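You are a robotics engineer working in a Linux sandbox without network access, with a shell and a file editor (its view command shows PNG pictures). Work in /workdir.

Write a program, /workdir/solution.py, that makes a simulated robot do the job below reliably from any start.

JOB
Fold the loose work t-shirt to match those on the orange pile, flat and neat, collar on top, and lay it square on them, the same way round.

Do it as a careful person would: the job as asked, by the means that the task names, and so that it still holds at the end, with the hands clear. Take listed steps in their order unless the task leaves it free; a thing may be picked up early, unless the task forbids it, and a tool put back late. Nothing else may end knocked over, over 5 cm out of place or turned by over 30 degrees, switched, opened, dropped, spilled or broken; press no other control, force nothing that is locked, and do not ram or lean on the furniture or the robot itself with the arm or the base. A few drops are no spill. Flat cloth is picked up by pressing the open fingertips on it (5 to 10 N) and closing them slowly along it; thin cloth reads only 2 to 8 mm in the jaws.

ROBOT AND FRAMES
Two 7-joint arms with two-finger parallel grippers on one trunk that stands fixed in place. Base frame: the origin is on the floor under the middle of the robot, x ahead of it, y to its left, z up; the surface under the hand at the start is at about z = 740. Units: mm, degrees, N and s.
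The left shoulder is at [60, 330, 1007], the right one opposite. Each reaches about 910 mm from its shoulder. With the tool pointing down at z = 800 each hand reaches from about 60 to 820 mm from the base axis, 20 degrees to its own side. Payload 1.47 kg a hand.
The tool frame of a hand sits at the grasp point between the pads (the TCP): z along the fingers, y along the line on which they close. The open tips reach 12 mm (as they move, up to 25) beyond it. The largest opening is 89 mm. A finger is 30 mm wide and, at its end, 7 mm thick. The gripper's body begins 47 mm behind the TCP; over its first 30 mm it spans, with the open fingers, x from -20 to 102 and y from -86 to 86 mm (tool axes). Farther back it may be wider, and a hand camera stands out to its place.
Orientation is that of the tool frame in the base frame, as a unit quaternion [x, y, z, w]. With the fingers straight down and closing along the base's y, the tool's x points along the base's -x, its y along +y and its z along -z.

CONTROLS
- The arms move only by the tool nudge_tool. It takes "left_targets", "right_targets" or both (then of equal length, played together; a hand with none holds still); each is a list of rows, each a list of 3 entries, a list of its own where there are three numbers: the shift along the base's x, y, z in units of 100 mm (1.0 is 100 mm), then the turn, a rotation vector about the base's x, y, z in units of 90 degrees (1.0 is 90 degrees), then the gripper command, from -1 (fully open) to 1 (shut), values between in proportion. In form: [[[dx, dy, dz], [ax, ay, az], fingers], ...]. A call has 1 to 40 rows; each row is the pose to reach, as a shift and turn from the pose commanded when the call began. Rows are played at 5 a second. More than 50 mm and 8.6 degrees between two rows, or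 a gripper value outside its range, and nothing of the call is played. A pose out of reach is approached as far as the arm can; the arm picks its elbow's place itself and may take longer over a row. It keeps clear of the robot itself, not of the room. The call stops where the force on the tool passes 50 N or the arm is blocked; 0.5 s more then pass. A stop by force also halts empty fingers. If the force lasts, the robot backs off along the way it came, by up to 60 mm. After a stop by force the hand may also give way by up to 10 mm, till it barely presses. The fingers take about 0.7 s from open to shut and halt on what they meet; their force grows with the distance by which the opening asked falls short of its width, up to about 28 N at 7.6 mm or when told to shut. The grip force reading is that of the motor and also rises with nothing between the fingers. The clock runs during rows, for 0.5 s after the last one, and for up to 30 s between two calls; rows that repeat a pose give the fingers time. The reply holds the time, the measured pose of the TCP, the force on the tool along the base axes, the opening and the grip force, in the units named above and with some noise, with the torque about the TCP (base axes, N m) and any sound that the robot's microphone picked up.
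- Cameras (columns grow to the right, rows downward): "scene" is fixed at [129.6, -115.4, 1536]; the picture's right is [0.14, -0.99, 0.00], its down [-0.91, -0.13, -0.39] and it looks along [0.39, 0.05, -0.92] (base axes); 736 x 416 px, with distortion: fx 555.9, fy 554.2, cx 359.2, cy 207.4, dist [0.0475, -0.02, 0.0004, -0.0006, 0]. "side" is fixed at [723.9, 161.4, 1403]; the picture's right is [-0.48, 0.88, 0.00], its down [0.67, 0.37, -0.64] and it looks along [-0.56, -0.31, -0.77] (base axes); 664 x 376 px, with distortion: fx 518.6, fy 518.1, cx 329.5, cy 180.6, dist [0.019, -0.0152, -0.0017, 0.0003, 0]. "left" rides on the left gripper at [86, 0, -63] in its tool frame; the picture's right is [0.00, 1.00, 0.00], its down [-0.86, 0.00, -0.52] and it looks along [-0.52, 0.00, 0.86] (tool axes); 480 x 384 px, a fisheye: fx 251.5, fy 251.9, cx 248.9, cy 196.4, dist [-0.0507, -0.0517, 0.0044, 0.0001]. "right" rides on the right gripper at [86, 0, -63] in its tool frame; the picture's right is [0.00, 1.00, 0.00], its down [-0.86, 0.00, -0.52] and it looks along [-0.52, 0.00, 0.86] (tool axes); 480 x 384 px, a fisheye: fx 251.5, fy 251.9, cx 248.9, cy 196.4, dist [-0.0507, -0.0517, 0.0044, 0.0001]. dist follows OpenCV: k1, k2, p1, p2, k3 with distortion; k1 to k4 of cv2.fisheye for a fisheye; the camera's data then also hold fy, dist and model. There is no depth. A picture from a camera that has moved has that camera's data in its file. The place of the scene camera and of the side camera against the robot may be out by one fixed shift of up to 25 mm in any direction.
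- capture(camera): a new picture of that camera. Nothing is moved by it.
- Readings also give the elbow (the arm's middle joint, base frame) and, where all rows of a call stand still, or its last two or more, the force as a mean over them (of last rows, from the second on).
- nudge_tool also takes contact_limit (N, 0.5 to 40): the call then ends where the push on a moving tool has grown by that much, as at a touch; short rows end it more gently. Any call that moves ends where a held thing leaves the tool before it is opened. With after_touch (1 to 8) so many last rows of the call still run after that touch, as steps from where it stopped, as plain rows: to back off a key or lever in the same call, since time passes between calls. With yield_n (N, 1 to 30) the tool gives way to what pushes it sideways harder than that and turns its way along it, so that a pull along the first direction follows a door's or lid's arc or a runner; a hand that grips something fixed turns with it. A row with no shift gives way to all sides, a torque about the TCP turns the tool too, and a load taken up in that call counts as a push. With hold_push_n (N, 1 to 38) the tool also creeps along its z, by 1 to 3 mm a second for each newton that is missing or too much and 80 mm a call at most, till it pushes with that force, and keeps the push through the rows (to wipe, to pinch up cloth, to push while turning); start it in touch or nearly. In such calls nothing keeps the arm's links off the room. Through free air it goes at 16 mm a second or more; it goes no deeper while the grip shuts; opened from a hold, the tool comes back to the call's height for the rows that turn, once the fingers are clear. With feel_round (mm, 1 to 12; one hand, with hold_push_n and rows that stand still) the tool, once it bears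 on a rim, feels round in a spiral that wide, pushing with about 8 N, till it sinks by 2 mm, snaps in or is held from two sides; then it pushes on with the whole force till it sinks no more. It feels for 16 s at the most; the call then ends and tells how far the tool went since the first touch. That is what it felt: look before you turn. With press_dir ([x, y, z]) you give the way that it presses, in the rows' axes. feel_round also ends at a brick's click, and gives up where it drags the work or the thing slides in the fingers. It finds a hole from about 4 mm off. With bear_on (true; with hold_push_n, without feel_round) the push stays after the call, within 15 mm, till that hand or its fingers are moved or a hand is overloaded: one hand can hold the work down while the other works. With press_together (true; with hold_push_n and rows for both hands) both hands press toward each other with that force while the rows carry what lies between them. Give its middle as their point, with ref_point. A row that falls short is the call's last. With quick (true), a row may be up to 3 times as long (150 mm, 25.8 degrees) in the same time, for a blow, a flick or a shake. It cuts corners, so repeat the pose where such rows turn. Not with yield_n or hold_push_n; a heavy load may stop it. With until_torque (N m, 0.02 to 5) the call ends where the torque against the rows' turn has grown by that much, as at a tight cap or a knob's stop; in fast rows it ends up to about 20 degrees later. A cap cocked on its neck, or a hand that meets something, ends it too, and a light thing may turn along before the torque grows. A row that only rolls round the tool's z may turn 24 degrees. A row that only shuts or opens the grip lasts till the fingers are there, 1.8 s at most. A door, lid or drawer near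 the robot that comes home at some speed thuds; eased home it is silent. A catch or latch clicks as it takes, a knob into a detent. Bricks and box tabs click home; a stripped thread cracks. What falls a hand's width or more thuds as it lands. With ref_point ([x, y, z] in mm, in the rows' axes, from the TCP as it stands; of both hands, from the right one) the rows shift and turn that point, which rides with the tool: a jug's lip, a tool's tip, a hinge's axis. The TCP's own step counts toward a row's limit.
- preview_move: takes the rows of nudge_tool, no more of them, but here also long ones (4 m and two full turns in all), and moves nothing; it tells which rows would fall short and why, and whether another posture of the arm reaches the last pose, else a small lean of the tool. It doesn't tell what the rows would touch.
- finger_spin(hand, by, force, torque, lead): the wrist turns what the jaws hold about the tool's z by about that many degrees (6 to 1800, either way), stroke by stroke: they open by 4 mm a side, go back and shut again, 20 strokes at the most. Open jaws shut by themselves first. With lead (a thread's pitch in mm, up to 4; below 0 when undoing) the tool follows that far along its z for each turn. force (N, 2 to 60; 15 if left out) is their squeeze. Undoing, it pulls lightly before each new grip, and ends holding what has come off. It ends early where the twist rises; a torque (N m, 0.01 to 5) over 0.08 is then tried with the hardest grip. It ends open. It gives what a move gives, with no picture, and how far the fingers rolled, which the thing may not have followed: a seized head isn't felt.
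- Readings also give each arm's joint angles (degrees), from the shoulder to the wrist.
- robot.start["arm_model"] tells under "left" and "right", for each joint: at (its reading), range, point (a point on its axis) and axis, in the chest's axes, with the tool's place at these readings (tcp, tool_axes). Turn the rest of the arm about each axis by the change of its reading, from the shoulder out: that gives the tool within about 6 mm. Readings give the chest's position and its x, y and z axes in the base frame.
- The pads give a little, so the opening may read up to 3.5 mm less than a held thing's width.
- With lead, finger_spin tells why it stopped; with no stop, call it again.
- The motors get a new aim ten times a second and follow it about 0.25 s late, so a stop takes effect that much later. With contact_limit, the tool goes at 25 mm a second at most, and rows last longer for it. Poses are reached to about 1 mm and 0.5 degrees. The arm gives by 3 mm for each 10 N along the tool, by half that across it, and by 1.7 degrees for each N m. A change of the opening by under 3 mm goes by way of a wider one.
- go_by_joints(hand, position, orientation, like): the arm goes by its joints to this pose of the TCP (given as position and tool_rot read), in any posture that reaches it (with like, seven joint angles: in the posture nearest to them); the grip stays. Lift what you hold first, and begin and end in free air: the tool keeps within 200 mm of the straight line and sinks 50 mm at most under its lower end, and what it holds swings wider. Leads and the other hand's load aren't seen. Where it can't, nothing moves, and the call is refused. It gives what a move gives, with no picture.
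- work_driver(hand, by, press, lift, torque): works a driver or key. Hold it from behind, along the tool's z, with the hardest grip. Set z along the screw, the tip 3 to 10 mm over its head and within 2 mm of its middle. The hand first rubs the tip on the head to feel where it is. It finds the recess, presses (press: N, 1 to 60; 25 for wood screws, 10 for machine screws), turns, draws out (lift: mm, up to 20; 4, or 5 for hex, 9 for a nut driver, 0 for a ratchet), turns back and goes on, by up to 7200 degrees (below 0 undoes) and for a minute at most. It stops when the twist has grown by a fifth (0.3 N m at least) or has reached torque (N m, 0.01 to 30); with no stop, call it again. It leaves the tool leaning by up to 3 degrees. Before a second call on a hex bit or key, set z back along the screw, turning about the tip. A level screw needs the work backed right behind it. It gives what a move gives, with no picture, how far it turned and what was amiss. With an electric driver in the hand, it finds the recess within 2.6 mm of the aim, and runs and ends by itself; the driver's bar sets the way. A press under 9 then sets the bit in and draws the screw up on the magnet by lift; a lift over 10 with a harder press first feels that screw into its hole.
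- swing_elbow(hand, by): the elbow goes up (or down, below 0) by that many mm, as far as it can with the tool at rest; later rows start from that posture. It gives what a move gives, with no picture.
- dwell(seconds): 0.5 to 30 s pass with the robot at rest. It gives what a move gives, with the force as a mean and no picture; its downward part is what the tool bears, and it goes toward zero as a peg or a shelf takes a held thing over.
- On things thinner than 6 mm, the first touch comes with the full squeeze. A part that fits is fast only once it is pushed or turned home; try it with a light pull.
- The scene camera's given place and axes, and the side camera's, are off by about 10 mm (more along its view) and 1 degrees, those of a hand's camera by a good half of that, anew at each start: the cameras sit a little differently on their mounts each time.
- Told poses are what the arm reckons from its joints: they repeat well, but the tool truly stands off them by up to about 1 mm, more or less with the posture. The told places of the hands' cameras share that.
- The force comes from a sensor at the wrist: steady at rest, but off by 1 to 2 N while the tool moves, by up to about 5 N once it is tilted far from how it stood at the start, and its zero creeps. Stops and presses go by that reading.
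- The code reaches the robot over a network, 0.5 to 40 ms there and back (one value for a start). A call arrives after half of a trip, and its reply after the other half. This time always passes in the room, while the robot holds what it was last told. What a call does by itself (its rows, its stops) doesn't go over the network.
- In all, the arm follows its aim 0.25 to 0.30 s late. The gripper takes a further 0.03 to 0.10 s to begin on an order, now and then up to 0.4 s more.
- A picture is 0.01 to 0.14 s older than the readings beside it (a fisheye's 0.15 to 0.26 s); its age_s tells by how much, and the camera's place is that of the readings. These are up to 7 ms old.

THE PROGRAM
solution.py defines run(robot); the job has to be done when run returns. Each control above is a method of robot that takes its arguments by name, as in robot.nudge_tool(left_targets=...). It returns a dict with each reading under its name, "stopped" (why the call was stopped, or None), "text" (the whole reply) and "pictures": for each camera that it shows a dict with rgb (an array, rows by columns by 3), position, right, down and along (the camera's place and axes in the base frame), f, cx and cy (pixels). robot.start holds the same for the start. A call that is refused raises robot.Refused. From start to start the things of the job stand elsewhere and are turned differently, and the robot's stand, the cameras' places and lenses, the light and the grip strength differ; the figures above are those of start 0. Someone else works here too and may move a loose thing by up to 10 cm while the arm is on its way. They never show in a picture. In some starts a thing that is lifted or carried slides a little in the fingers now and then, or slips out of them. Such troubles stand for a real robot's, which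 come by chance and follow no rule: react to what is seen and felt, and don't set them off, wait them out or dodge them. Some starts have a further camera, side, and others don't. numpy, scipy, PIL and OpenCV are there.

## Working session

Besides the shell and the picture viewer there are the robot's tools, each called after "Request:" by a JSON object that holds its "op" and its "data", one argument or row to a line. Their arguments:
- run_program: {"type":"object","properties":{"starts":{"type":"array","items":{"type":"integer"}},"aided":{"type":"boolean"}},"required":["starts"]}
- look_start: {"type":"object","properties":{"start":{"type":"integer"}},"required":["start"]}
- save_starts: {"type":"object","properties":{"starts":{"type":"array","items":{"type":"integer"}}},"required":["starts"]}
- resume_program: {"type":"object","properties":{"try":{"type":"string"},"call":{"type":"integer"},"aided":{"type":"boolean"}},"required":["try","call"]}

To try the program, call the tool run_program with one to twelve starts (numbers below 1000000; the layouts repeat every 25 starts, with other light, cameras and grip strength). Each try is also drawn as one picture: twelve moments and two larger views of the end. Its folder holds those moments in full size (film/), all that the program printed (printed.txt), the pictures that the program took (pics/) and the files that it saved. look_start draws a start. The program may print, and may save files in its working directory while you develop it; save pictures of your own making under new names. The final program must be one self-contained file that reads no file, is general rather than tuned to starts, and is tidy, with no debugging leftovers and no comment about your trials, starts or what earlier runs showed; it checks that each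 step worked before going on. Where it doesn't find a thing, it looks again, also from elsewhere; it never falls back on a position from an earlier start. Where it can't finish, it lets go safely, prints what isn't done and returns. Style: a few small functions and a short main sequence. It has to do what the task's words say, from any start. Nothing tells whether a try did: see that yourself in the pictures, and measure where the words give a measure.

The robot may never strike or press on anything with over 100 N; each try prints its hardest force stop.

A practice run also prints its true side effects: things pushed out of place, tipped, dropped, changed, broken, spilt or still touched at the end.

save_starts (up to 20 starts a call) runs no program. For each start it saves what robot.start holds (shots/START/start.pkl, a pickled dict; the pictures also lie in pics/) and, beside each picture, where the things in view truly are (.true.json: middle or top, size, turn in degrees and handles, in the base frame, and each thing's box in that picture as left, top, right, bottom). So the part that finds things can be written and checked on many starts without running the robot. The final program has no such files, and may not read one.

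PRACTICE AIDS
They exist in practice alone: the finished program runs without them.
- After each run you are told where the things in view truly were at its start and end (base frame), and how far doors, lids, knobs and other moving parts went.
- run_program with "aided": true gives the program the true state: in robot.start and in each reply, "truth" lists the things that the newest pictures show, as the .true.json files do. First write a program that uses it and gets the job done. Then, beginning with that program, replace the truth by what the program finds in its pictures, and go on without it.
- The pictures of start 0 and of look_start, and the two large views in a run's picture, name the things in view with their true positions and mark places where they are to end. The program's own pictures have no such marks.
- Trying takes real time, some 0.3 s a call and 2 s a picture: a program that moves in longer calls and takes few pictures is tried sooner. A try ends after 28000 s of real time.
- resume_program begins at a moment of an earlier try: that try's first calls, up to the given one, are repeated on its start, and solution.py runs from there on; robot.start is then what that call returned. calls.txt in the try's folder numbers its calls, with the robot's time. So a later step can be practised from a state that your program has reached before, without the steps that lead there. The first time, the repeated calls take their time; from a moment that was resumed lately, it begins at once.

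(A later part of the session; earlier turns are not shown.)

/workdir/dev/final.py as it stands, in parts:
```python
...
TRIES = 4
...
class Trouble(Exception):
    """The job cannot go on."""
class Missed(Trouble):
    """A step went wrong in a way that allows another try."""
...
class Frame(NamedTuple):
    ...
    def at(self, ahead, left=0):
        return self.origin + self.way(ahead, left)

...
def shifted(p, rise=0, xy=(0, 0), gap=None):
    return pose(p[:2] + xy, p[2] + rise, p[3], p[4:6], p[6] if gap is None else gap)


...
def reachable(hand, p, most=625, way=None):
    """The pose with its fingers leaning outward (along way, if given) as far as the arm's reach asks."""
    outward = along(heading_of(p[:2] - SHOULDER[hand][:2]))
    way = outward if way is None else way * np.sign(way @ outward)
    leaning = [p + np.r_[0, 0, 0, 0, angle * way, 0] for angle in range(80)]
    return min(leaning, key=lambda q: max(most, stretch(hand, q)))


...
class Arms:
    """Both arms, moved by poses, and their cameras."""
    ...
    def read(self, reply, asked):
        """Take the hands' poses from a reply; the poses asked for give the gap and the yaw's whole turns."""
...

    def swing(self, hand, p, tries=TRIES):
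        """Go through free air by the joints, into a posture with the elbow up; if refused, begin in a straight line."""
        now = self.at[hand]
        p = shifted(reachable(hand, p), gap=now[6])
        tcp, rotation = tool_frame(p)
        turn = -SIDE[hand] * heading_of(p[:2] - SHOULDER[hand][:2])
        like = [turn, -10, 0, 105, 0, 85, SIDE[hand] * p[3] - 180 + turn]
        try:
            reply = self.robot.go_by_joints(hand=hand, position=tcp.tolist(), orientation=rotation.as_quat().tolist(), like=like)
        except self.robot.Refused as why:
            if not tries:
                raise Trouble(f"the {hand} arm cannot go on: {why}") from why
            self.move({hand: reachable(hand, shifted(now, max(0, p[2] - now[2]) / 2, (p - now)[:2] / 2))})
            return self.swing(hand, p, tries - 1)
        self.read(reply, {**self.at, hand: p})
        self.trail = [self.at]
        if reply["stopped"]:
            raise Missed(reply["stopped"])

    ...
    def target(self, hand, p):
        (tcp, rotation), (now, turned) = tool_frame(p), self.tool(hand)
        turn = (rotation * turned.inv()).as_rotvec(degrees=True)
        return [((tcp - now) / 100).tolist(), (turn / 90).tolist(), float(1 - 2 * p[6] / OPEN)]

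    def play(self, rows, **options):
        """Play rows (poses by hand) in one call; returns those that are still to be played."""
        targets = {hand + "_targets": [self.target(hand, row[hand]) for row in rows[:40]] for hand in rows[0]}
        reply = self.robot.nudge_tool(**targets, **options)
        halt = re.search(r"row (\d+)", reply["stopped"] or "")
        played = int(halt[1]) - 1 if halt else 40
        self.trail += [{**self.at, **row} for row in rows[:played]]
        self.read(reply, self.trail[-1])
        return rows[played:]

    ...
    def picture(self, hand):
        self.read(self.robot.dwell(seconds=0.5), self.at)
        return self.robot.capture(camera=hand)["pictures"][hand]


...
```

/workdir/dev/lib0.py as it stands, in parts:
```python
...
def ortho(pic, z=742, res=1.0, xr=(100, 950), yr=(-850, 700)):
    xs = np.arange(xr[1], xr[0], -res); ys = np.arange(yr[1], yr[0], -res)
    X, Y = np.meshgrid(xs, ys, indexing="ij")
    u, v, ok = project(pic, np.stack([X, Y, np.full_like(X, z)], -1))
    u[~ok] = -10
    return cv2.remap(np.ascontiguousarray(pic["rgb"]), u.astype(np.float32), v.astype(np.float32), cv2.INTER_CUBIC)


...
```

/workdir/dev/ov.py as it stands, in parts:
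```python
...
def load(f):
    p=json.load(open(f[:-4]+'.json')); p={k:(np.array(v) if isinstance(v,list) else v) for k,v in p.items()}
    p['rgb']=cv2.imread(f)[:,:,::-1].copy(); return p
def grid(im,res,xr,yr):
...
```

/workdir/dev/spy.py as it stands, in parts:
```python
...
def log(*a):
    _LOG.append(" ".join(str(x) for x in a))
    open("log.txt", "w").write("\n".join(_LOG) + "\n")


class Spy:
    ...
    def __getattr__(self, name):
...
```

Request:
{"op": "run_program", "data": {
  "starts": [212,213,214,215,216,217,218,219,220,221,222,223]
}}

```text
start 212: the program ran to its end; ended at 299 s after 160 calls; force stops 0; side effects: none; picture: runs/038_start212/film.png
truly, at the start (base frame, mm): loose work t-shirt middle [454.0, 27.0, 744.0], its own corners (two of the hem, then the upper outer ends) [[480.0, 340.0, 747.0], [638.0, -128.0, 746.0], [526.0, -354.0, 741.0], [538.0, 370.0, 741.0]], the middle of its top edge [663.0, 6.0, 742.0], 64% lying open; folded orange t-shirt middle [452.0, -568.0, 789.0], turned -95.0 degrees
truly, at the end (base frame, mm): loose work t-shirt middle [436.0, -567.0, 812.0], its own corners (two of the hem, then the upper outer ends) [[595.0, -485.0, 806.0], [569.0, -657.0, 809.0], [510.0, -521.0, 824.0], [502.0, -619.0, 822.0]], the middle of its top edge [622.0, -573.0, 800.0], 29% lying open; folded orange t-shirt middle [463.0, -564.0, 789.0], turned -94.0 degrees
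Done: the shirt lies folded on the pile.

start 213: the program ran to its end; ended at 310 s after 158 calls; force stops 0; side effects: none; picture: runs/038_start213/film.png
truly, at the start (base frame, mm): loose work t-shirt middle [461.0, 23.0, 744.0], its own corners (two of the hem, then the upper outer ends) [[485.0, 336.0, 747.0], [646.0, -131.0, 746.0], [535.0, -357.0, 741.0], [542.0, 366.0, 741.0]], the middle of its top edge [670.0, 3.0, 742.0], 64% lying open
truly, at the end (base frame, mm): loose work t-shirt middle [400.0, -595.0, 811.0], its own corners (two of the hem, then the upper outer ends) [[556.0, -518.0, 804.0], [541.0, -696.0, 805.0], [473.0, -554.0, 814.0], [468.0, -642.0, 813.0]], the middle of its top edge [587.0, -601.0, 800.0], 30% lying open; folded orange t-shirt middle [421.0, -594.0, 789.0], turned -95.0 degrees
Done: the shirt lies folded on the pile.

start 214: the program ran to its end; ended at 321 s after 173 calls; force stops 0; side effects: none; picture: runs/038_start214/film.png
truly, at the start (base frame, mm): loose work t-shirt middle [489.0, 100.0, 744.0], its own corners (two of the hem, then the upper outer ends) [[534.0, 411.0, 747.0], [664.0, -66.0, 746.0], [537.0, -285.0, 741.0], [594.0, 437.0, 741.0]], the middle of its top edge [696.0, 66.0, 742.0], 64% lying open; folded orange t-shirt middle [464.0, -519.0, 789.0], turned -98.0 degrees; folded orange t-shirt middle [473.0, -533.0, 769.0], turned -97.0 degrees; folded orange t-shirt middle [478.0, -526.0, 749.0], turned -100.0 degrees
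truly, at the end (base frame, mm): loose work t-shirt middle [446.0, -515.0, 812.0], its own corners (two of the hem, then the upper outer ends) [[596.0, -478.0, 805.0], [581.0, -601.0, 809.0], [518.0, -471.0, 824.0], [485.0, -556.0, 815.0]], the middle of its top edge [632.0, -526.0, 800.0], 29% lying open; folded orange t-shirt middle [471.0, -515.0, 789.0], turned -96.0 degrees
Done: the shirt lies folded on the pile.

start 215: the program ran to its end; ended at 317 s after 158 calls; force stops 0; side effects: none; picture: runs/038_start215/film.png
truly, at the start (base frame, mm): loose work t-shirt middle [451.0, 79.0, 744.0], its own corners (two of the hem, then the upper outer ends) [[437.0, 392.0, 747.0], [653.0, -52.0, 746.0], [570.0, -290.0, 741.0], [491.0, 429.0, 741.0]], the middle of its top edge [661.0, 84.0, 742.0], 64% lying open
truly, at the end (base frame, mm): loose work t-shirt middle [395.0, -600.0, 811.0], its own corners (two of the hem, then the upper outer ends) [[532.0, -477.0, 804.0], [542.0, -677.0, 807.0], [462.0, -549.0, 816.0], [478.0, -636.0, 806.0]], the middle of its top edge [580.0, -575.0, 800.0], 29% lying open; folded orange t-shirt middle [421.0, -595.0, 789.0], turned -83.0 degrees
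Done: the shirt lies folded on the pile.

start 216: the program ran to its end; ended at 309 s after 158 calls; force stops 0; side effects: none; picture: runs/038_start216/film.png
truly, at the start (base frame, mm): loose work t-shirt middle [426.0, 75.0, 744.0], its own corners (two of the hem, then the upper outer ends) [[456.0, 388.0, 747.0], [607.0, -83.0, 746.0], [491.0, -307.0, 741.0], [514.0, 417.0, 741.0]], the middle of its top edge [633.0, 50.0, 742.0], 64% lying open
truly, at the end (base frame, mm): loose work t-shirt middle [472.0, -562.0, 812.0], its own corners (two of the hem, then the upper outer ends) [[629.0, -508.0, 809.0], [601.0, -656.0, 806.0], [565.0, -549.0, 825.0], [532.0, -604.0, 804.0]], the middle of its top edge [657.0, -567.0, 800.0], 29% lying open; folded orange t-shirt middle [491.0, -565.0, 789.0], turned -97.0 degrees
Done: the shirt lies folded on the pile.

start 217: the program ran to its end; ended at 297 s after 160 calls; force stops 0; side effects: none; picture: runs/038_start217/film.png
truly, at the start (base frame, mm): loose work t-shirt middle [459.0, 69.0, 744.0], its own corners (two of the hem, then the upper outer ends) [[480.0, 382.0, 747.0], [646.0, -83.0, 746.0], [536.0, -311.0, 741.0], [537.0, 413.0, 741.0]], the middle of its top edge [668.0, 51.0, 742.0], 64% lying open
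truly, at the end (base frame, mm): loose work t-shirt middle [429.0, -598.0, 812.0], its own corners (two of the hem, then the upper outer ends) [[592.0, -541.0, 809.0], [567.0, -700.0, 805.0], [509.0, -556.0, 814.0], [478.0, -649.0, 823.0]], the middle of its top edge [614.0, -610.0, 800.0], 28% lying open; folded orange t-shirt middle [450.0, -592.0, 789.0], turned -96.0 degrees
Done: the shirt lies folded on the pile.

start 218: the program ran to its end; ended at 313 s after 158 calls; force stops 0; side effects: none; picture: runs/038_start218/film.png
truly, at the start (base frame, mm): loose work t-shirt middle [450.0, 32.0, 744.0], its own corners (two of the hem, then the upper outer ends) [[495.0, 342.0, 746.0], [623.0, -135.0, 746.0], [496.0, -353.0, 741.0], [555.0, 368.0, 741.0]], the middle of its top edge [656.0, -3.0, 742.0], 64% lying open
truly, at the end (base frame, mm): loose work t-shirt middle [437.0, -589.0, 812.0], its own corners (two of the hem, then the upper outer ends) [[584.0, -513.0, 809.0], [590.0, -651.0, 808.0], [507.0, -529.0, 819.0], [501.0, -628.0, 805.0]], the middle of its top edge [623.0, -575.0, 800.0], 29% lying open; folded orange t-shirt middle [457.0, -580.0, 789.0], turned -87.0 degrees
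Done: the shirt lies folded on the pile.

start 219: the program ran to its end; ended at 309 s after 158 calls; force stops 0; side effects: none; picture: runs/038_start219/film.png
truly, at the start (base frame, mm): loose work t-shirt middle [486.0, 44.0, 744.0], its own corners (two of the hem, then the upper outer ends) [[508.0, 357.0, 746.0], [672.0, -109.0, 746.0], [562.0, -336.0, 741.0], [565.0, 388.0, 741.0]], the middle of its top edge [695.0, 25.0, 742.0], 64% lying open
truly, at the end (base frame, mm): loose work t-shirt middle [537.0, -576.0, 811.0], its own corners (two of the hem, then the upper outer ends) [[650.0, -430.0, 805.0], [704.0, -624.0, 805.0], [598.0, -509.0, 815.0], [622.0, -605.0, 818.0]], the middle of its top edge [716.0, -522.0, 800.0], 30% lying open; folded orange t-shirt middle [556.0, -572.0, 789.0], turned -75.0 degrees
Done: the shirt lies folded on the pile.

start 220: the program ran to its end; ended at 259 s after 134 calls; force stops 0; side effects: none; picture: runs/038_start220/film.png
truly, at the start (base frame, mm): loose work t-shirt middle [433.0, 116.0, 744.0], its own corners (two of the hem, then the upper outer ends) [[451.0, 429.0, 747.0], [621.0, -35.0, 746.0], [513.0, -263.0, 741.0], [508.0, 460.0, 741.0]], the middle of its top edge [642.0, 99.0, 742.0], 64% lying open
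truly, at the end (base frame, mm): loose work t-shirt middle [421.0, 133.0, 751.0], its own corners (two of the hem, then the upper outer ends) [[506.0, 302.0, 747.0], [368.0, 292.0, 747.0], [491.0, 183.0, 745.0], [360.0, 174.0, 765.0]], the middle of its top edge [429.0, 313.0, 742.0], 27% lying open; folded orange t-shirt middle [423.0, -520.0, 789.0], turned -97.0 degrees
Not done: the shirt does not lie folded and square on the pile; the controller broke the call off; the robot may have moved

start 221: the program ran to its end; ended at 304 s after 158 calls; force stops 0; side effects: none; picture: runs/038_start221/film.png
truly, at the start (base frame, mm): loose work t-shirt middle [436.0, 57.0, 744.0], its own corners (two of the hem, then the upper outer ends) [[427.0, 371.0, 747.0], [637.0, -77.0, 746.0], [550.0, -314.0, 741.0], [481.0, 407.0, 741.0]], the middle of its top edge [646.0, 59.0, 742.0], 64% lying open
truly, at the end (base frame, mm): loose work t-shirt middle [395.0, -593.0, 813.0], its own corners (two of the hem, then the upper outer ends) [[537.0, -497.0, 804.0], [511.0, -689.0, 811.0], [476.0, -556.0, 825.0], [447.0, -616.0, 815.0]], the middle of its top edge [584.0, -587.0, 800.0], 29% lying open; folded orange t-shirt middle [422.0, -586.0, 789.0], turned -89.0 degrees
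Done: the shirt lies folded on the pile.

start 222: the program ran to its end; ended at 312 s after 158 calls; force stops 0; side effects: none; picture: runs/038_start222/film.png
truly, at the start (base frame, mm): loose work t-shirt middle [458.0, -18.0, 744.0], its own corners (two of the hem, then the upper outer ends) [[469.0, 296.0, 747.0], [648.0, -165.0, 746.0], [545.0, -396.0, 741.0], [526.0, 328.0, 741.0]], the middle of its top edge [667.0, -31.0, 742.0], 64% lying open; folded orange t-shirt middle [421.0, -656.0, 789.0], turned -96.0 degrees; folded orange t-shirt middle [431.0, -668.0, 769.0], turned -95.0 degrees; folded orange t-shirt middle [436.0, -665.0, 749.0], turned -98.0 degrees
truly, at the end (base frame, mm): loose work t-shirt middle [414.0, -644.0, 813.0], its own corners (two of the hem, then the upper outer ends) [[550.0, -521.0, 806.0], [540.0, -728.0, 810.0], [496.0, -619.0, 825.0], [470.0, -651.0, 804.0]], the middle of its top edge [600.0, -634.0, 800.0], 30% lying open; folded orange t-shirt middle [433.0, -647.0, 789.0], turned -93.0 degrees
Done: the shirt lies folded on the pile.

start 223: the program ran to its end; ended at 322 s after 173 calls; force stops 0; side effects: none; picture: runs/038_start223/film.png
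truly, at the start (base frame, mm): loose work t-shirt middle [530.0, 119.0, 744.0], its own corners (two of the hem, then the upper outer ends) [[550.0, 432.0, 747.0], [717.0, -32.0, 746.0], [608.0, -261.0, 741.0], [607.0, 463.0, 741.0]], the middle of its top edge [739.0, 102.0, 742.0], 64% lying open
truly, at the end (base frame, mm): loose work t-shirt middle [521.0, -450.0, 811.0], its own corners (two of the hem, then the upper outer ends) [[682.0, -367.0, 804.0], [667.0, -523.0, 805.0], [593.0, -403.0, 811.0], [592.0, -504.0, 814.0]], the middle of its top edge [706.0, -453.0, 800.0], 29% lying open; folded orange t-shirt middle [542.0, -448.0, 789.0], turned -93.0 degrees
Done: the shirt lies folded on the pile.
```

```bash
cd /workdir; tail -40 runs/038_start220/calls.txt; ls runs/038_start220/pics | grep png | tr '\n' ' '; cat runs/038_start220/printed.txt; grep -l "broke the call" runs/*/printed.txt runs/*/log.txt 2>/dev/null
```

```text
94 174.8 s nudge_tool
95 177.3 s nudge_tool
96 180.6 s go_by_joints
97 183.0 s go_by_joints
98 184.1 s dwell
99 184.1 s capture
100 186.6 s go_by_joints
101 188.3 s go_by_joints
102 189.3 s dwell
103 189.4 s capture
104 192.9 s go_by_joints
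105 194.1 s nudge_tool
106 199.3 s nudge_tool
107 203.9 s nudge_tool
108 206.2 s nudge_tool
109 209.3 s go_by_joints
110 210.3 s dwell
111 210.3 s capture
112 212.5 s go_by_joints
113 214.4 s go_by_joints
114 215.9 s nudge_tool
115 217.0 s dwell
116 217.0 s capture
117 218.1 s dwell
118 218.1 s capture
119 220.4 s nudge_tool
120 232.7 s nudge_tool
121 234.9 s go_by_joints
122 236.8 s go_by_joints
123 237.9 s dwell
124 237.9 s capture
125 240.7 s go_by_joints
126 241.9 s nudge_tool
127 247.1 s nudge_tool
128 251.7 s nudge_tool
129 254.1 s nudge_tool
130 256.6 s go_by_joints
131 257.6 s dwell
132 257.7 s capture
133 258.5 s nudge_tool
000_left.png 000_right.png 000_scene.png 000_side.png 005_right.png 008_right.png 012_right.png 015_right.png 019_right.png 024_left.png 027_left.png 031_left.png 035_left.png 039_left.png 045_right.png 053_left.png 068_left.png 077_right.png 083_left.png 085_right.png 098_left.png 104_left.png 106_right.png 113_left.png 123_left.png 127_right.png 137_right.png 143_left.png 145_right.png 153_right.png 162_right.png Not done: the shirt does not lie folded and square on the pile; the controller broke the call off; the robot may have moved
runs/038_start220/printed.txt
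```

View /workdir/runs/038_start220/film.png

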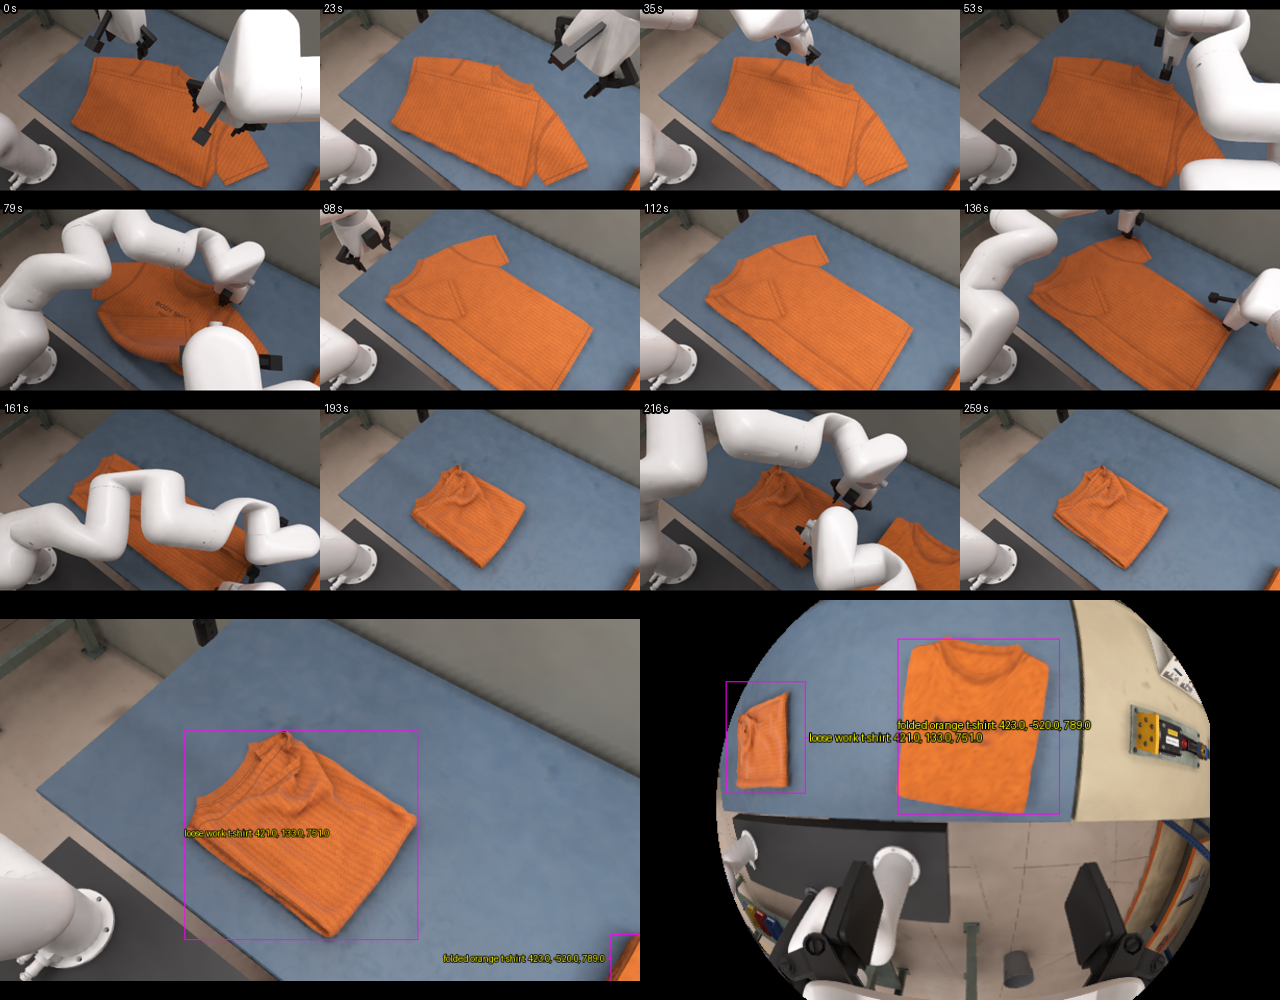

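```bash
cd /workdir; python3 - <<'P'
import sys; sys.path.insert(0,'dev')
from ov import *
d='runs/038_start220/pics/'
a=[grid(ortho(load(d+f+'.png'),z,1.0,(200,700),(-280,520)),1.0,(200,700),(-280,520)) for f,z in (('068_left',744),('098_left',748),('123_left',755))]
b=np.hstack([cv2.resize(load(d+f+'.png')['rgb'],(400,500)) for f in ('143_left','145_right')])
cv2.imwrite('dev/m.png',np.vstack([np.hstack(a[:2]),np.hstack([a[2],b])])[:,:,::-1])
P
cat > dev/x2.py <<'P'


def _run(robot):
    arms = Arms(robot)
    arms.at["left"][3] += 360 * (arms.at["left"][3] < 0)
    arms.at["right"][3] -= 360 * (arms.at["right"][3] > 0)
    goals = {h: shifted(p, gap=48) for h, p in arms.at.items()}
    arms.at = goals
    log(goals)
    rows = [{hand: shifted(p, gap=gap) for hand, p in goals.items()} for gap in (48, 48, *np.arange(48, 7, -5), 0, 0)]
    try:
        arms.play(rows, hold_push_n=8, press_dir=[0, 0, -1])
        log(arms.reply["text"])
    except robot.Refused as why:
        log("REFUSED", repr(why))
        log(robot.dwell(seconds=0.5)["text"])
    arms.picture("left"); arms.picture("right")
P
cat dev/final.py dev/spy.py dev/x2.py > solution.py
```

```text
(no output)
```

View /workdir/dev/m.png

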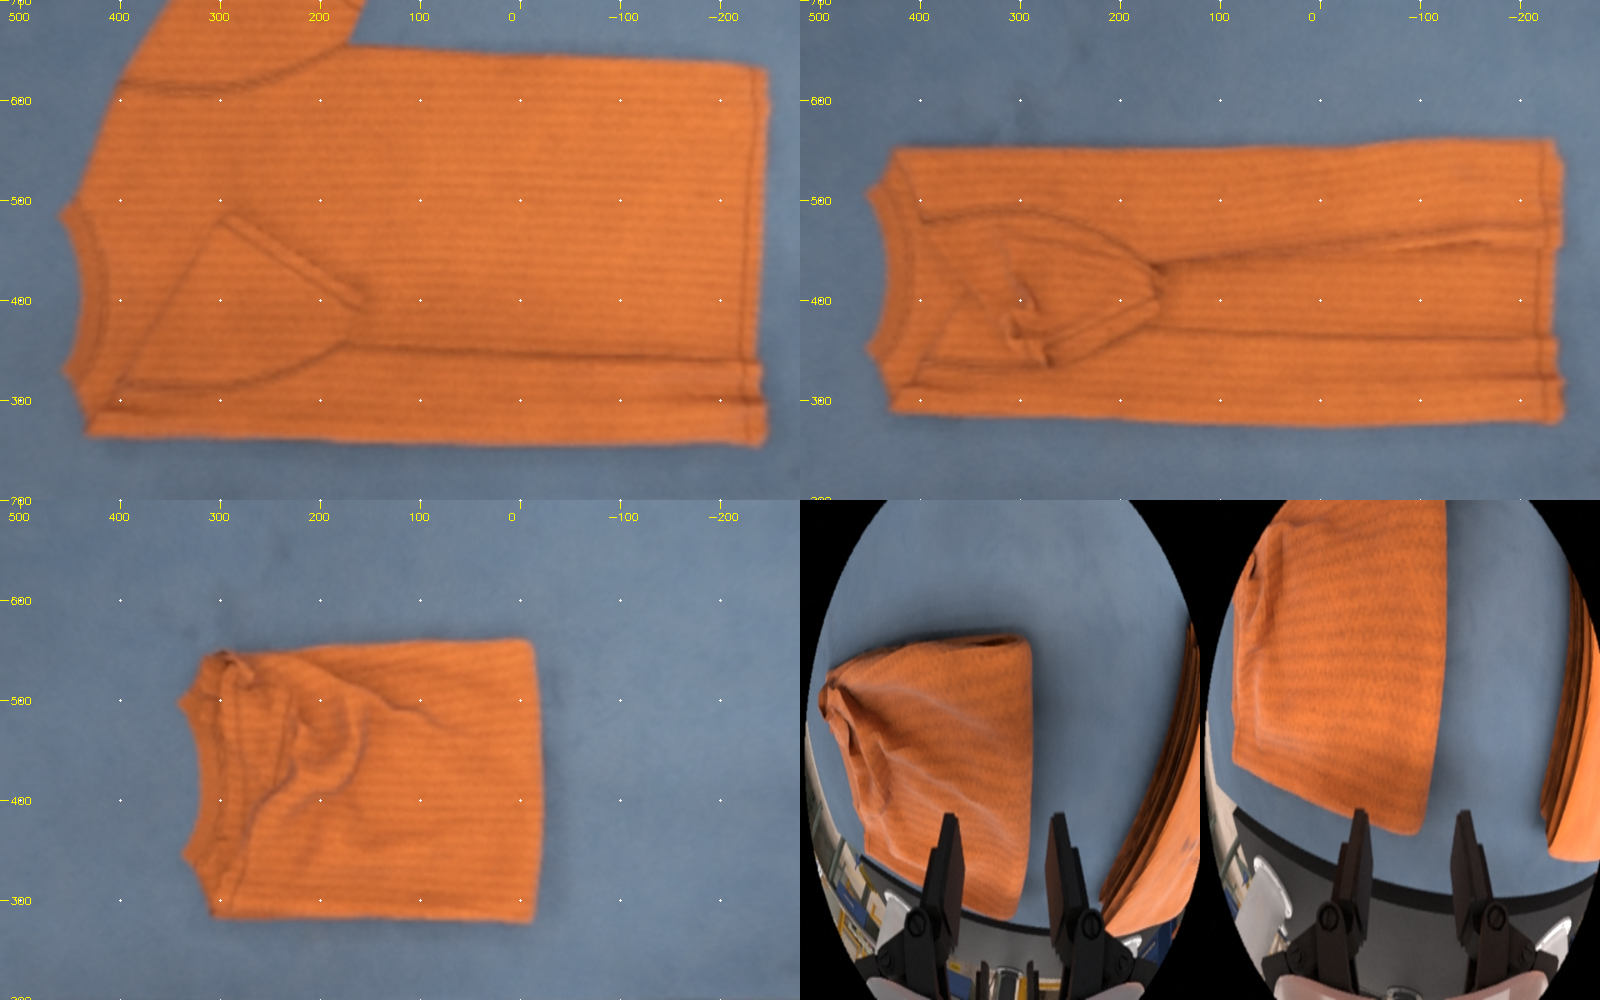

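Request:
{"op": "resume_program", "data": {
  "try": "038_start220",
  "call": 119,
  "aided": true
}}

```text
start 220: the program ran to its end; ended at 228 s after 5 calls; force stops 0; side effects: crew pile was pushed out of place; crew tee is still touched; picture: runs/039_start220/film.png
truly, at the start (base frame, mm): loose work t-shirt middle [433.0, 116.0, 744.0], its own corners (two of the hem, then the upper outer ends) [[451.0, 429.0, 747.0], [621.0, -35.0, 746.0], [513.0, -263.0, 741.0], [508.0, 460.0, 741.0]], the middle of its top edge [642.0, 99.0, 742.0], 64% lying open
truly, at the end (base frame, mm): loose work t-shirt middle [420.0, 132.0, 751.0], its own corners (two of the hem, then the upper outer ends) [[505.0, 302.0, 749.0], [368.0, 292.0, 747.0], [491.0, 182.0, 745.0], [359.0, 172.0, 765.0]], the middle of its top edge [429.0, 313.0, 742.0], 26% lying open; folded orange t-shirt middle [450.0, -293.0, 789.0], turned -97.0 degrees; folded orange t-shirt middle [460.0, -304.0, 769.0], turned -96.0 degrees; folded orange t-shirt middle [464.0, -306.0, 749.0], turned -97.0 degrees
```

```bash
cd /workdir; cp dev/final.py solution.py; grep -v TRUTH runs/039_start220/log.txt | cut -c1-700; cat runs/039_start220/calls.txt | tail -8; sed -n 76,96p runs/038_start220/calls.txt
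```

```text
{'left': array([504.3,  -5.5, 748.6, 181.4,  -6.3,   8.8,  48. ]), 'right': array([ 337.9,   -5.6,  749.1, -179.1,    6. ,    9.3,   48. ])}
#1 nudge _run t=225.4 wall=1260   | l p=[510, -10, 773] F=[0.5, 0.7, 7.8] w=8.4 g=20.8 q=[39, 39, 0, 93, -4, 58, 42] | r p=[337, -6, 772] F=[-0.3, 1.1, 9.4] w=7.2 g=24.3 q=[50, 10, 0, 148, 7, 11, 42]
clock: 225.4
left_position: [509.6, -10.0, 773.0]
left_tool_rot: [0.996, 0.015, -0.048, -0.077]
left_contact_force: [0.5, 0.7, 7.8]
left_mean force: [-0.37, 0.86, 7.91]
left_moment: [0.11, -0.02, 0.01]
left_gripper_width: 8.4
left_finger_force: 20.8
left_joint angles: [38.6, 39.1, -0.4, 93.1, -3.7, 57.8, 42.2]
left_elbow: [235.9, 189.9, 1201.1]
right_position: [337.3, -6.4, 771.7]
right_tool_rot: [0.995, 0.01, 0.056, -0.084]
right_contact_force: [-0.3, 1.1, 9.4]
right_mean force: [-0.4, 0.38, 7.83]
right_moment: [0.05, 0.12, 0.03]
right_gripper_width: 7.2
right_finger_force: 24.3
right_joint angles: [50.2, 9.9, -0.3, 147.9, 7.4, 10.7, 41.7]
right_elbow: [126.0, -252.2, 1287.0]
left joints allow a turn about the tool's z of: [240.0, -160.0]
right joints allow a turn about the tool's z of: [180.0, -270.0]
chest position: [-0.1, -0.1, 1006.9]
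chest axes: [[1.0, 0.0, 0.0002], [0.0, 1.0, 0.0], [-0.0002, 0.0, 1.0]]
#3 capture left _run
#5 capture right _run
117 218.1 s dwell
118 218.1 s capture
119 220.4 s nudge_tool
120 225.4 s nudge_tool
121 226.4 s dwell
122 226.5 s capture
123 227.5 s dwell
124 227.6 s capture
76 148.6 s go_by_joints
77 149.7 s dwell
78 149.7 s capture
79 151.9 s go_by_joints
80 153.5 s go_by_joints
81 154.9 s nudge_tool
82 156.0 s dwell
83 156.0 s capture
84 157.1 s dwell
85 157.1 s capture
86 158.6 s nudge_tool
87 161.4 s nudge_tool
88 164.0 s nudge_tool
89 167.7 s nudge_tool
90 168.7 s dwell
91 168.7 s capture
92 171.8 s nudge_tool
93 173.2 s nudge_tool
94 174.8 s nudge_tool
95 177.3 s nudge_tool
96 180.6 s go_by_joints
```

```bash
cd /workdir; python3 dev/ov.py "03[78]_*" 6 1.35 755 230 620 -50 370 left:-2
```

```text
(no output)
```

View /workdir/dev/m.png

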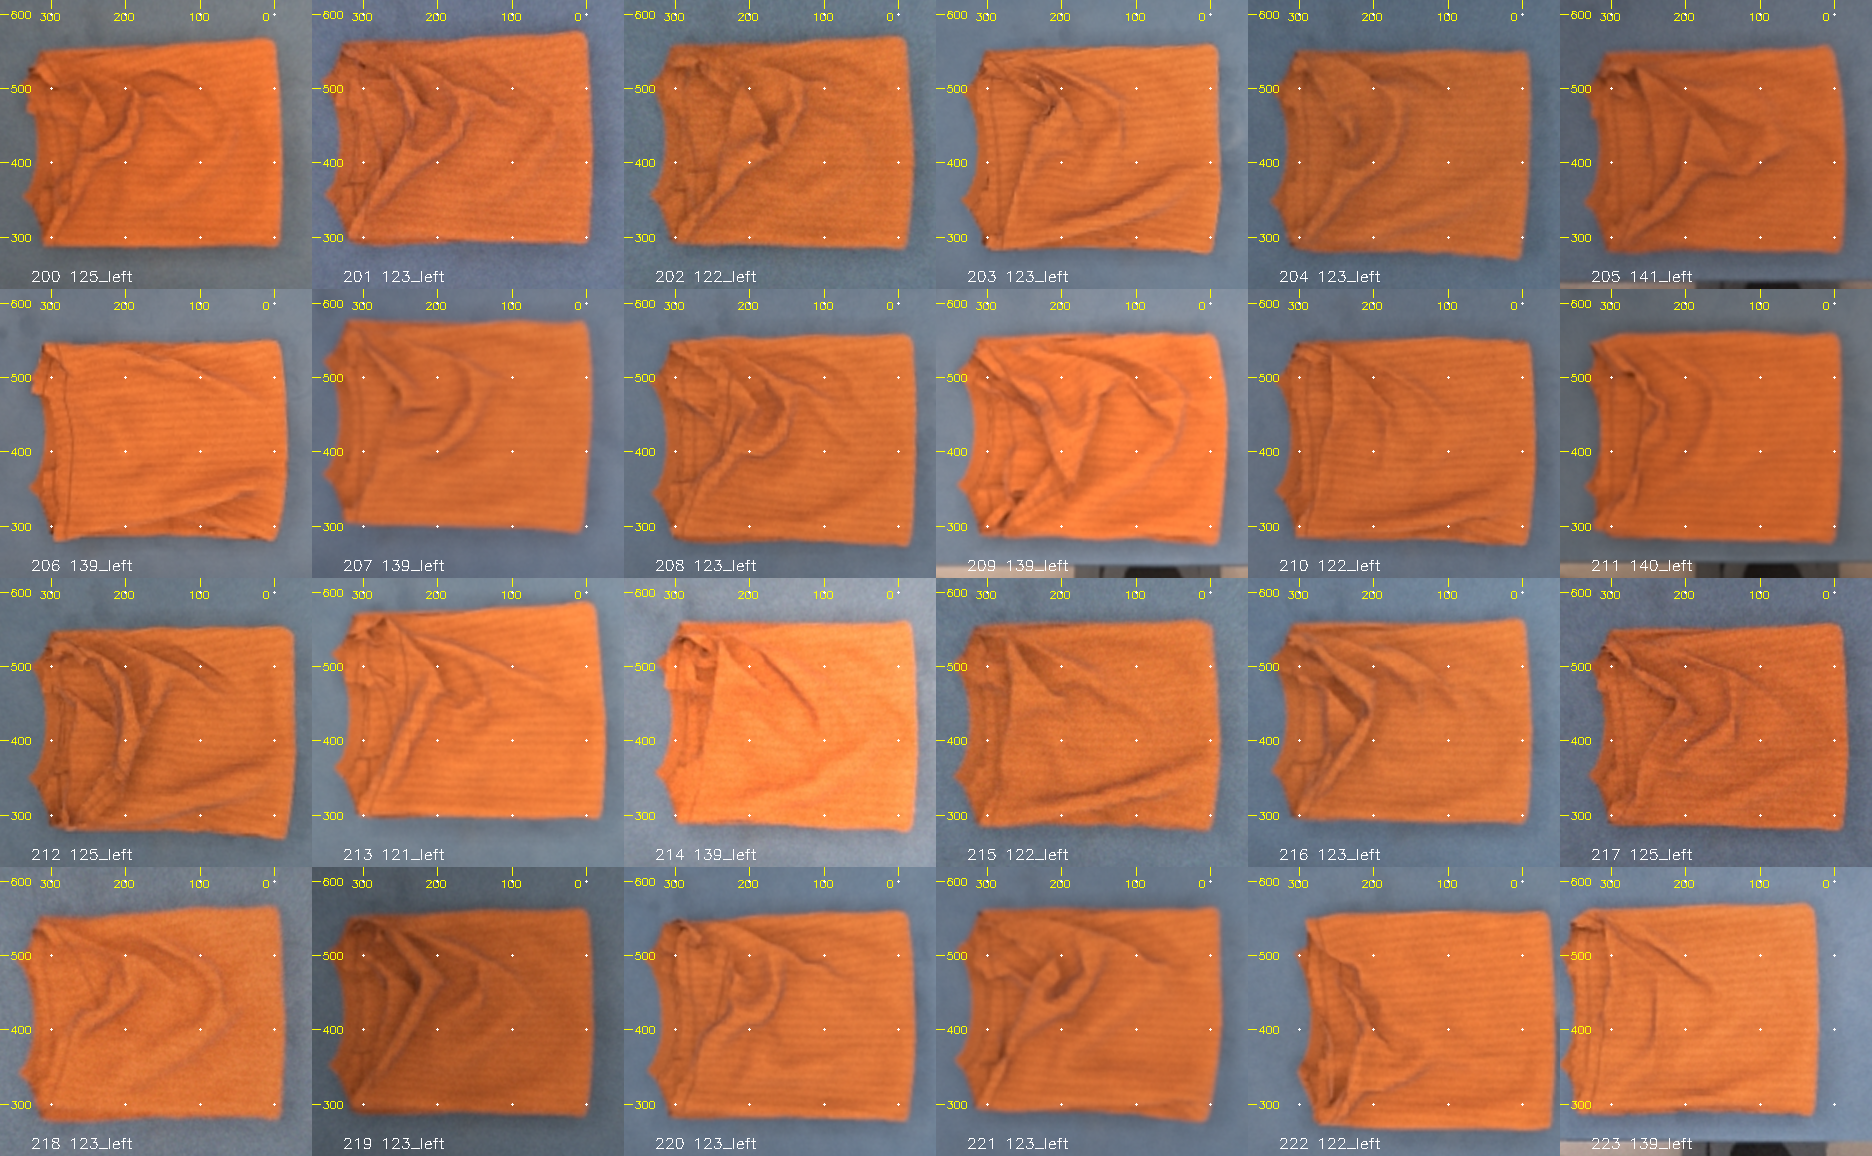

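```bash
cd /workdir; python3 - <<'P'
s=open('dev/final.py').read()
def rep(a,b):
    global s
    assert s.count(a)==1,a
    s=s.replace(a,b)
rep('''    def swing(self, hand, p, tries=TRIES):
        """Go through free air by the joints, into a posture with the elbow up; if refused, begin in a straight line."""
        now = self.at[hand]
        p = shifted(reachable(hand, p), gap=now[6])
''','''    def rest(self):
        self.read(self.robot.dwell(seconds=0.5), self.at)

    def swing(self, hand, p, tries=TRIES):
        """Go through free air by the joints, into a posture with the elbow up; if refused, begin in a straight line."""
        p = shifted(reachable(hand, p), gap=self.at[hand][6])
''')
rep('''                raise Trouble(f"the {hand} arm cannot go on: {why}") from why
''','''                raise Trouble(f"the {hand} arm cannot go on: {why}") from why
            self.rest()
            now = self.at[hand]
''')
rep('''    def play(self, rows, **options):
        """Play rows (poses by hand) in one call; returns those that are still to be played."""
        targets = {hand + "_targets": [self.target(hand, row[hand]) for row in rows[:40]] for hand in rows[0]}
        reply = self.robot.nudge_tool(**targets, **options)
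''','''    def play(self, rows, again=True, **options):
        """Play rows (poses by hand) and return those still to be played; a call that breaks off is taken up once more."""
        targets = {hand + "_targets": [self.target(hand, row[hand]) for row in rows[:40]] for hand in rows[0]}
        try:
            reply = self.robot.nudge_tool(**targets, **options)
        except self.robot.Refused as why:
            self.rest()
            played = np.argmin([sum(norm(p[:3] - self.at[hand][:3]) for hand, p in row.items()) for row in rows[:40]])
            self.trail += [{**self.at, **row} for row in rows[:played]]
            if not again:
                raise Missed(why) from why
            return self.play(rows[played:], False, **options)
''')
rep('''        self.read(self.robot.dwell(seconds=0.5), self.at)
        return self.robot.capture''','''        self.rest()
        return self.robot.capture''')
open('dev/final.py','w').write(s)
P
cat > dev/inject.py <<'P'


# ======== fault injection, development only
MODES = {116: "break_pinch", 51: "break_moves", 41: "miss_all", 30: "miss_shoulder", 27: "slip_lay", 79: "slip_up", 75: "slip_hem", 32: "slip_side", 57: "break_twice"}
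_seen = set()


def _stack():
    return [f.name for f in _tb.extract_stack() if f.name in globals() or f.name in ("move", "play", "feel", "let_go", "go_back", "swing")]


def _once(*key):
    if key in _seen:
        return False
    _seen.add(key)
    return True


class Faulty(Spy):
    def __init__(self, robot):
        super().__init__(robot)
        y = [t for t in robot.start["truth"] if "loose" in t["name"]][0]["centre"][1]
        self.mode = MODES[min(MODES, key=lambda k: abs(k - y))]
        self.count = {}
        log("MODE", self.mode)
        globals()["MODE"] = self.mode

    def nudge_tool(self, **kw):
        real, st = Spy.__getattr__(self, "nudge_tool"), _stack()
        step = next((n for n in ("draw_nearer", "turn_over", "fold_side", "fold_up", "lay_on", "slide", "measure_pile", "pat_flat") if n in st), None)
        keys = [k for k in kw if k.endswith("_targets")]
        n = len(kw[keys[0]])
        half = lambda: real(**{k: (v[:max(1, int(n * 0.6))] if k in keys else v) for k, v in kw.items()})
        carrying = "move" in st and "pinch" not in st and "let_go" not in st and "go_back" not in st and any(kw[k][-1][2] == 1 for k in keys)
        if carrying:
            self.count[step] = self.count.get(step, 0) + 1
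        if self.mode == "break_pinch" and "hold_push_n" in kw and _once(step, tuple(keys)):
            real(**kw) if step in ("lay_on", "fold_side") else half()
            log("INJECT break", step)
            raise self.Refused("injected")
        if self.mode == "break_twice" and "hold_push_n" in kw and step in ("lay_on", "fold_up") and (_once(step, 1) or _once(step, 2)):
            real(**kw)
            log("INJECT break", step)
            raise self.Refused("injected")
        if self.mode == "break_moves" and n > 8 and st.count("play") == 1 and "hold_push_n" not in kw and _once(step, carrying, "feel" in st, self.count.get(step)):
            half()
            log("INJECT break", step, carrying)
            raise self.Refused("injected")
        slips = {"slip_lay": ("lay_on", 1, "left_targets"), "slip_up": ("fold_up", 1, "left_targets"), "slip_hem": ("turn_over", 1, "right_targets"), "slip_side": ("fold_side", 1, "right_targets")}
        if self.mode in slips and carrying and (step, self.count[step]) == slips[self.mode][:2] and _once("slip"):
            k, m = slips[self.mode][2], max(2, int(n * 0.35))
            rows = {kk: kw[kk][:m] + [kw[kk][m - 1]] * 6 for kk in keys}
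            rows[k] = kw[k][:m] + [[*kw[k][m - 1][:2], g] for g in (0.3, 0.3, 0.3, 0.3, 1, 1)]
            r = dict(real(**{**kw, **rows}))
            r["stopped"] = "stopped in row %d: a held thing left the tool" % m
            log("INJECT slip", step)
            return r
        return real(**kw)


_pinch = pinch


def pinch(arms, cloth, goals, *a, **kw):
    _pinch(arms, cloth, goals, *a, **kw)
    step = next(n for n in ("draw_nearer", "turn_over", "fold_side", "fold_up", "lay_on") if n in _stack())
    if MODE == "miss_all" and _once(step) or MODE == "miss_shoulder" and list(goals) == ["left"] and _once(step):
        log("INJECT miss", step)
        raise Missed("injected")


def run(robot):
    try:
        _run(Faulty(robot))
    except Exception:
        log(_tb.format_exc())
        print("crashed")
P
cat dev/final.py dev/spy.py dev/inject.py > solution.py; python3 -c "import solution"; grep -m1 TRUTH runs/036_start100/log.txt | cut -c1-300; python3 - <<'P'
import pickle,glob
f=sorted(glob.glob('/workdir/shots/*/start.pkl'))[0]
d=pickle.load(open(f,'rb')); print(f,[k for k in d]); 
P
cat shots/20/pics/*scene.true.json 2>/dev/null | head -c 600; for s in 20 0 4 8 12 15 16 18 21; do grep -l loose shots/$s/pics/*.true.json 2>/dev/null | wc -l; done
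```

```text
TRUTH find_both/view_from {'name': 'loose work t-shirt', 'centre': [455.0, 51.0, 744.0], 'corners': [[246.0, 277.0, 741.0], [380.0, -263.0, 743.0], [534.0, -328.0, 741.0], [511.0, 414.0, 742.0]], 'top_z': 758.0, 'own_corners': [[474.0, 364.0, 747.0], [642.0, -100.0, 746.0], [534.0, -328.0, 741.0], [
/workdir/shots/0/start.pkl ['stopped', 'text', 'clock', 'left_position', 'left_tool_rot', 'left_contact_force', 'left_moment', 'left_gripper_width', 'left_finger_force', 'left_joint angles', 'left_elbow', 'right_position', 'right_tool_rot', 'right_contact_force', 'right_moment', 'right_gripper_width', 'right_finger_force', 'right_joint angles', 'right_elbow', 'chest position', 'chest axes', 'pictures', 'arm_model']
{"time_s": 0.0, "things": [{"name": "loose work t-shirt", "centre": [433.0, 116.0, 744.0], "corners": [[223.0, 341.0, 741.0], [359.0, -198.0, 743.0], [513.0, -263.0, 741.0], [488.0, 479.0, 742.0]], "top_z": 758.0, "own_corners": [[451.0, 429.0, 747.0], [621.0, -35.0, 746.0], [513.0, -263.0, 741.0], [508.0, 461.0, 741.0]], "lies_open": 0.64, "neck": [642.0, 100.0, 742.0], "box": [163, 34, 607, 398]}, {"name": "folded orange t-shirt", "centre": [423.0, -520.0, 789.0], "size": [286.0, 372.0, 20.0], "yaw": -98.0, "tilt": 0, "foot_top_z": [779.0, 799.0], "box": [722, 406, 739, 422]}]}4
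4
4
4
4
4
4
4
4
```

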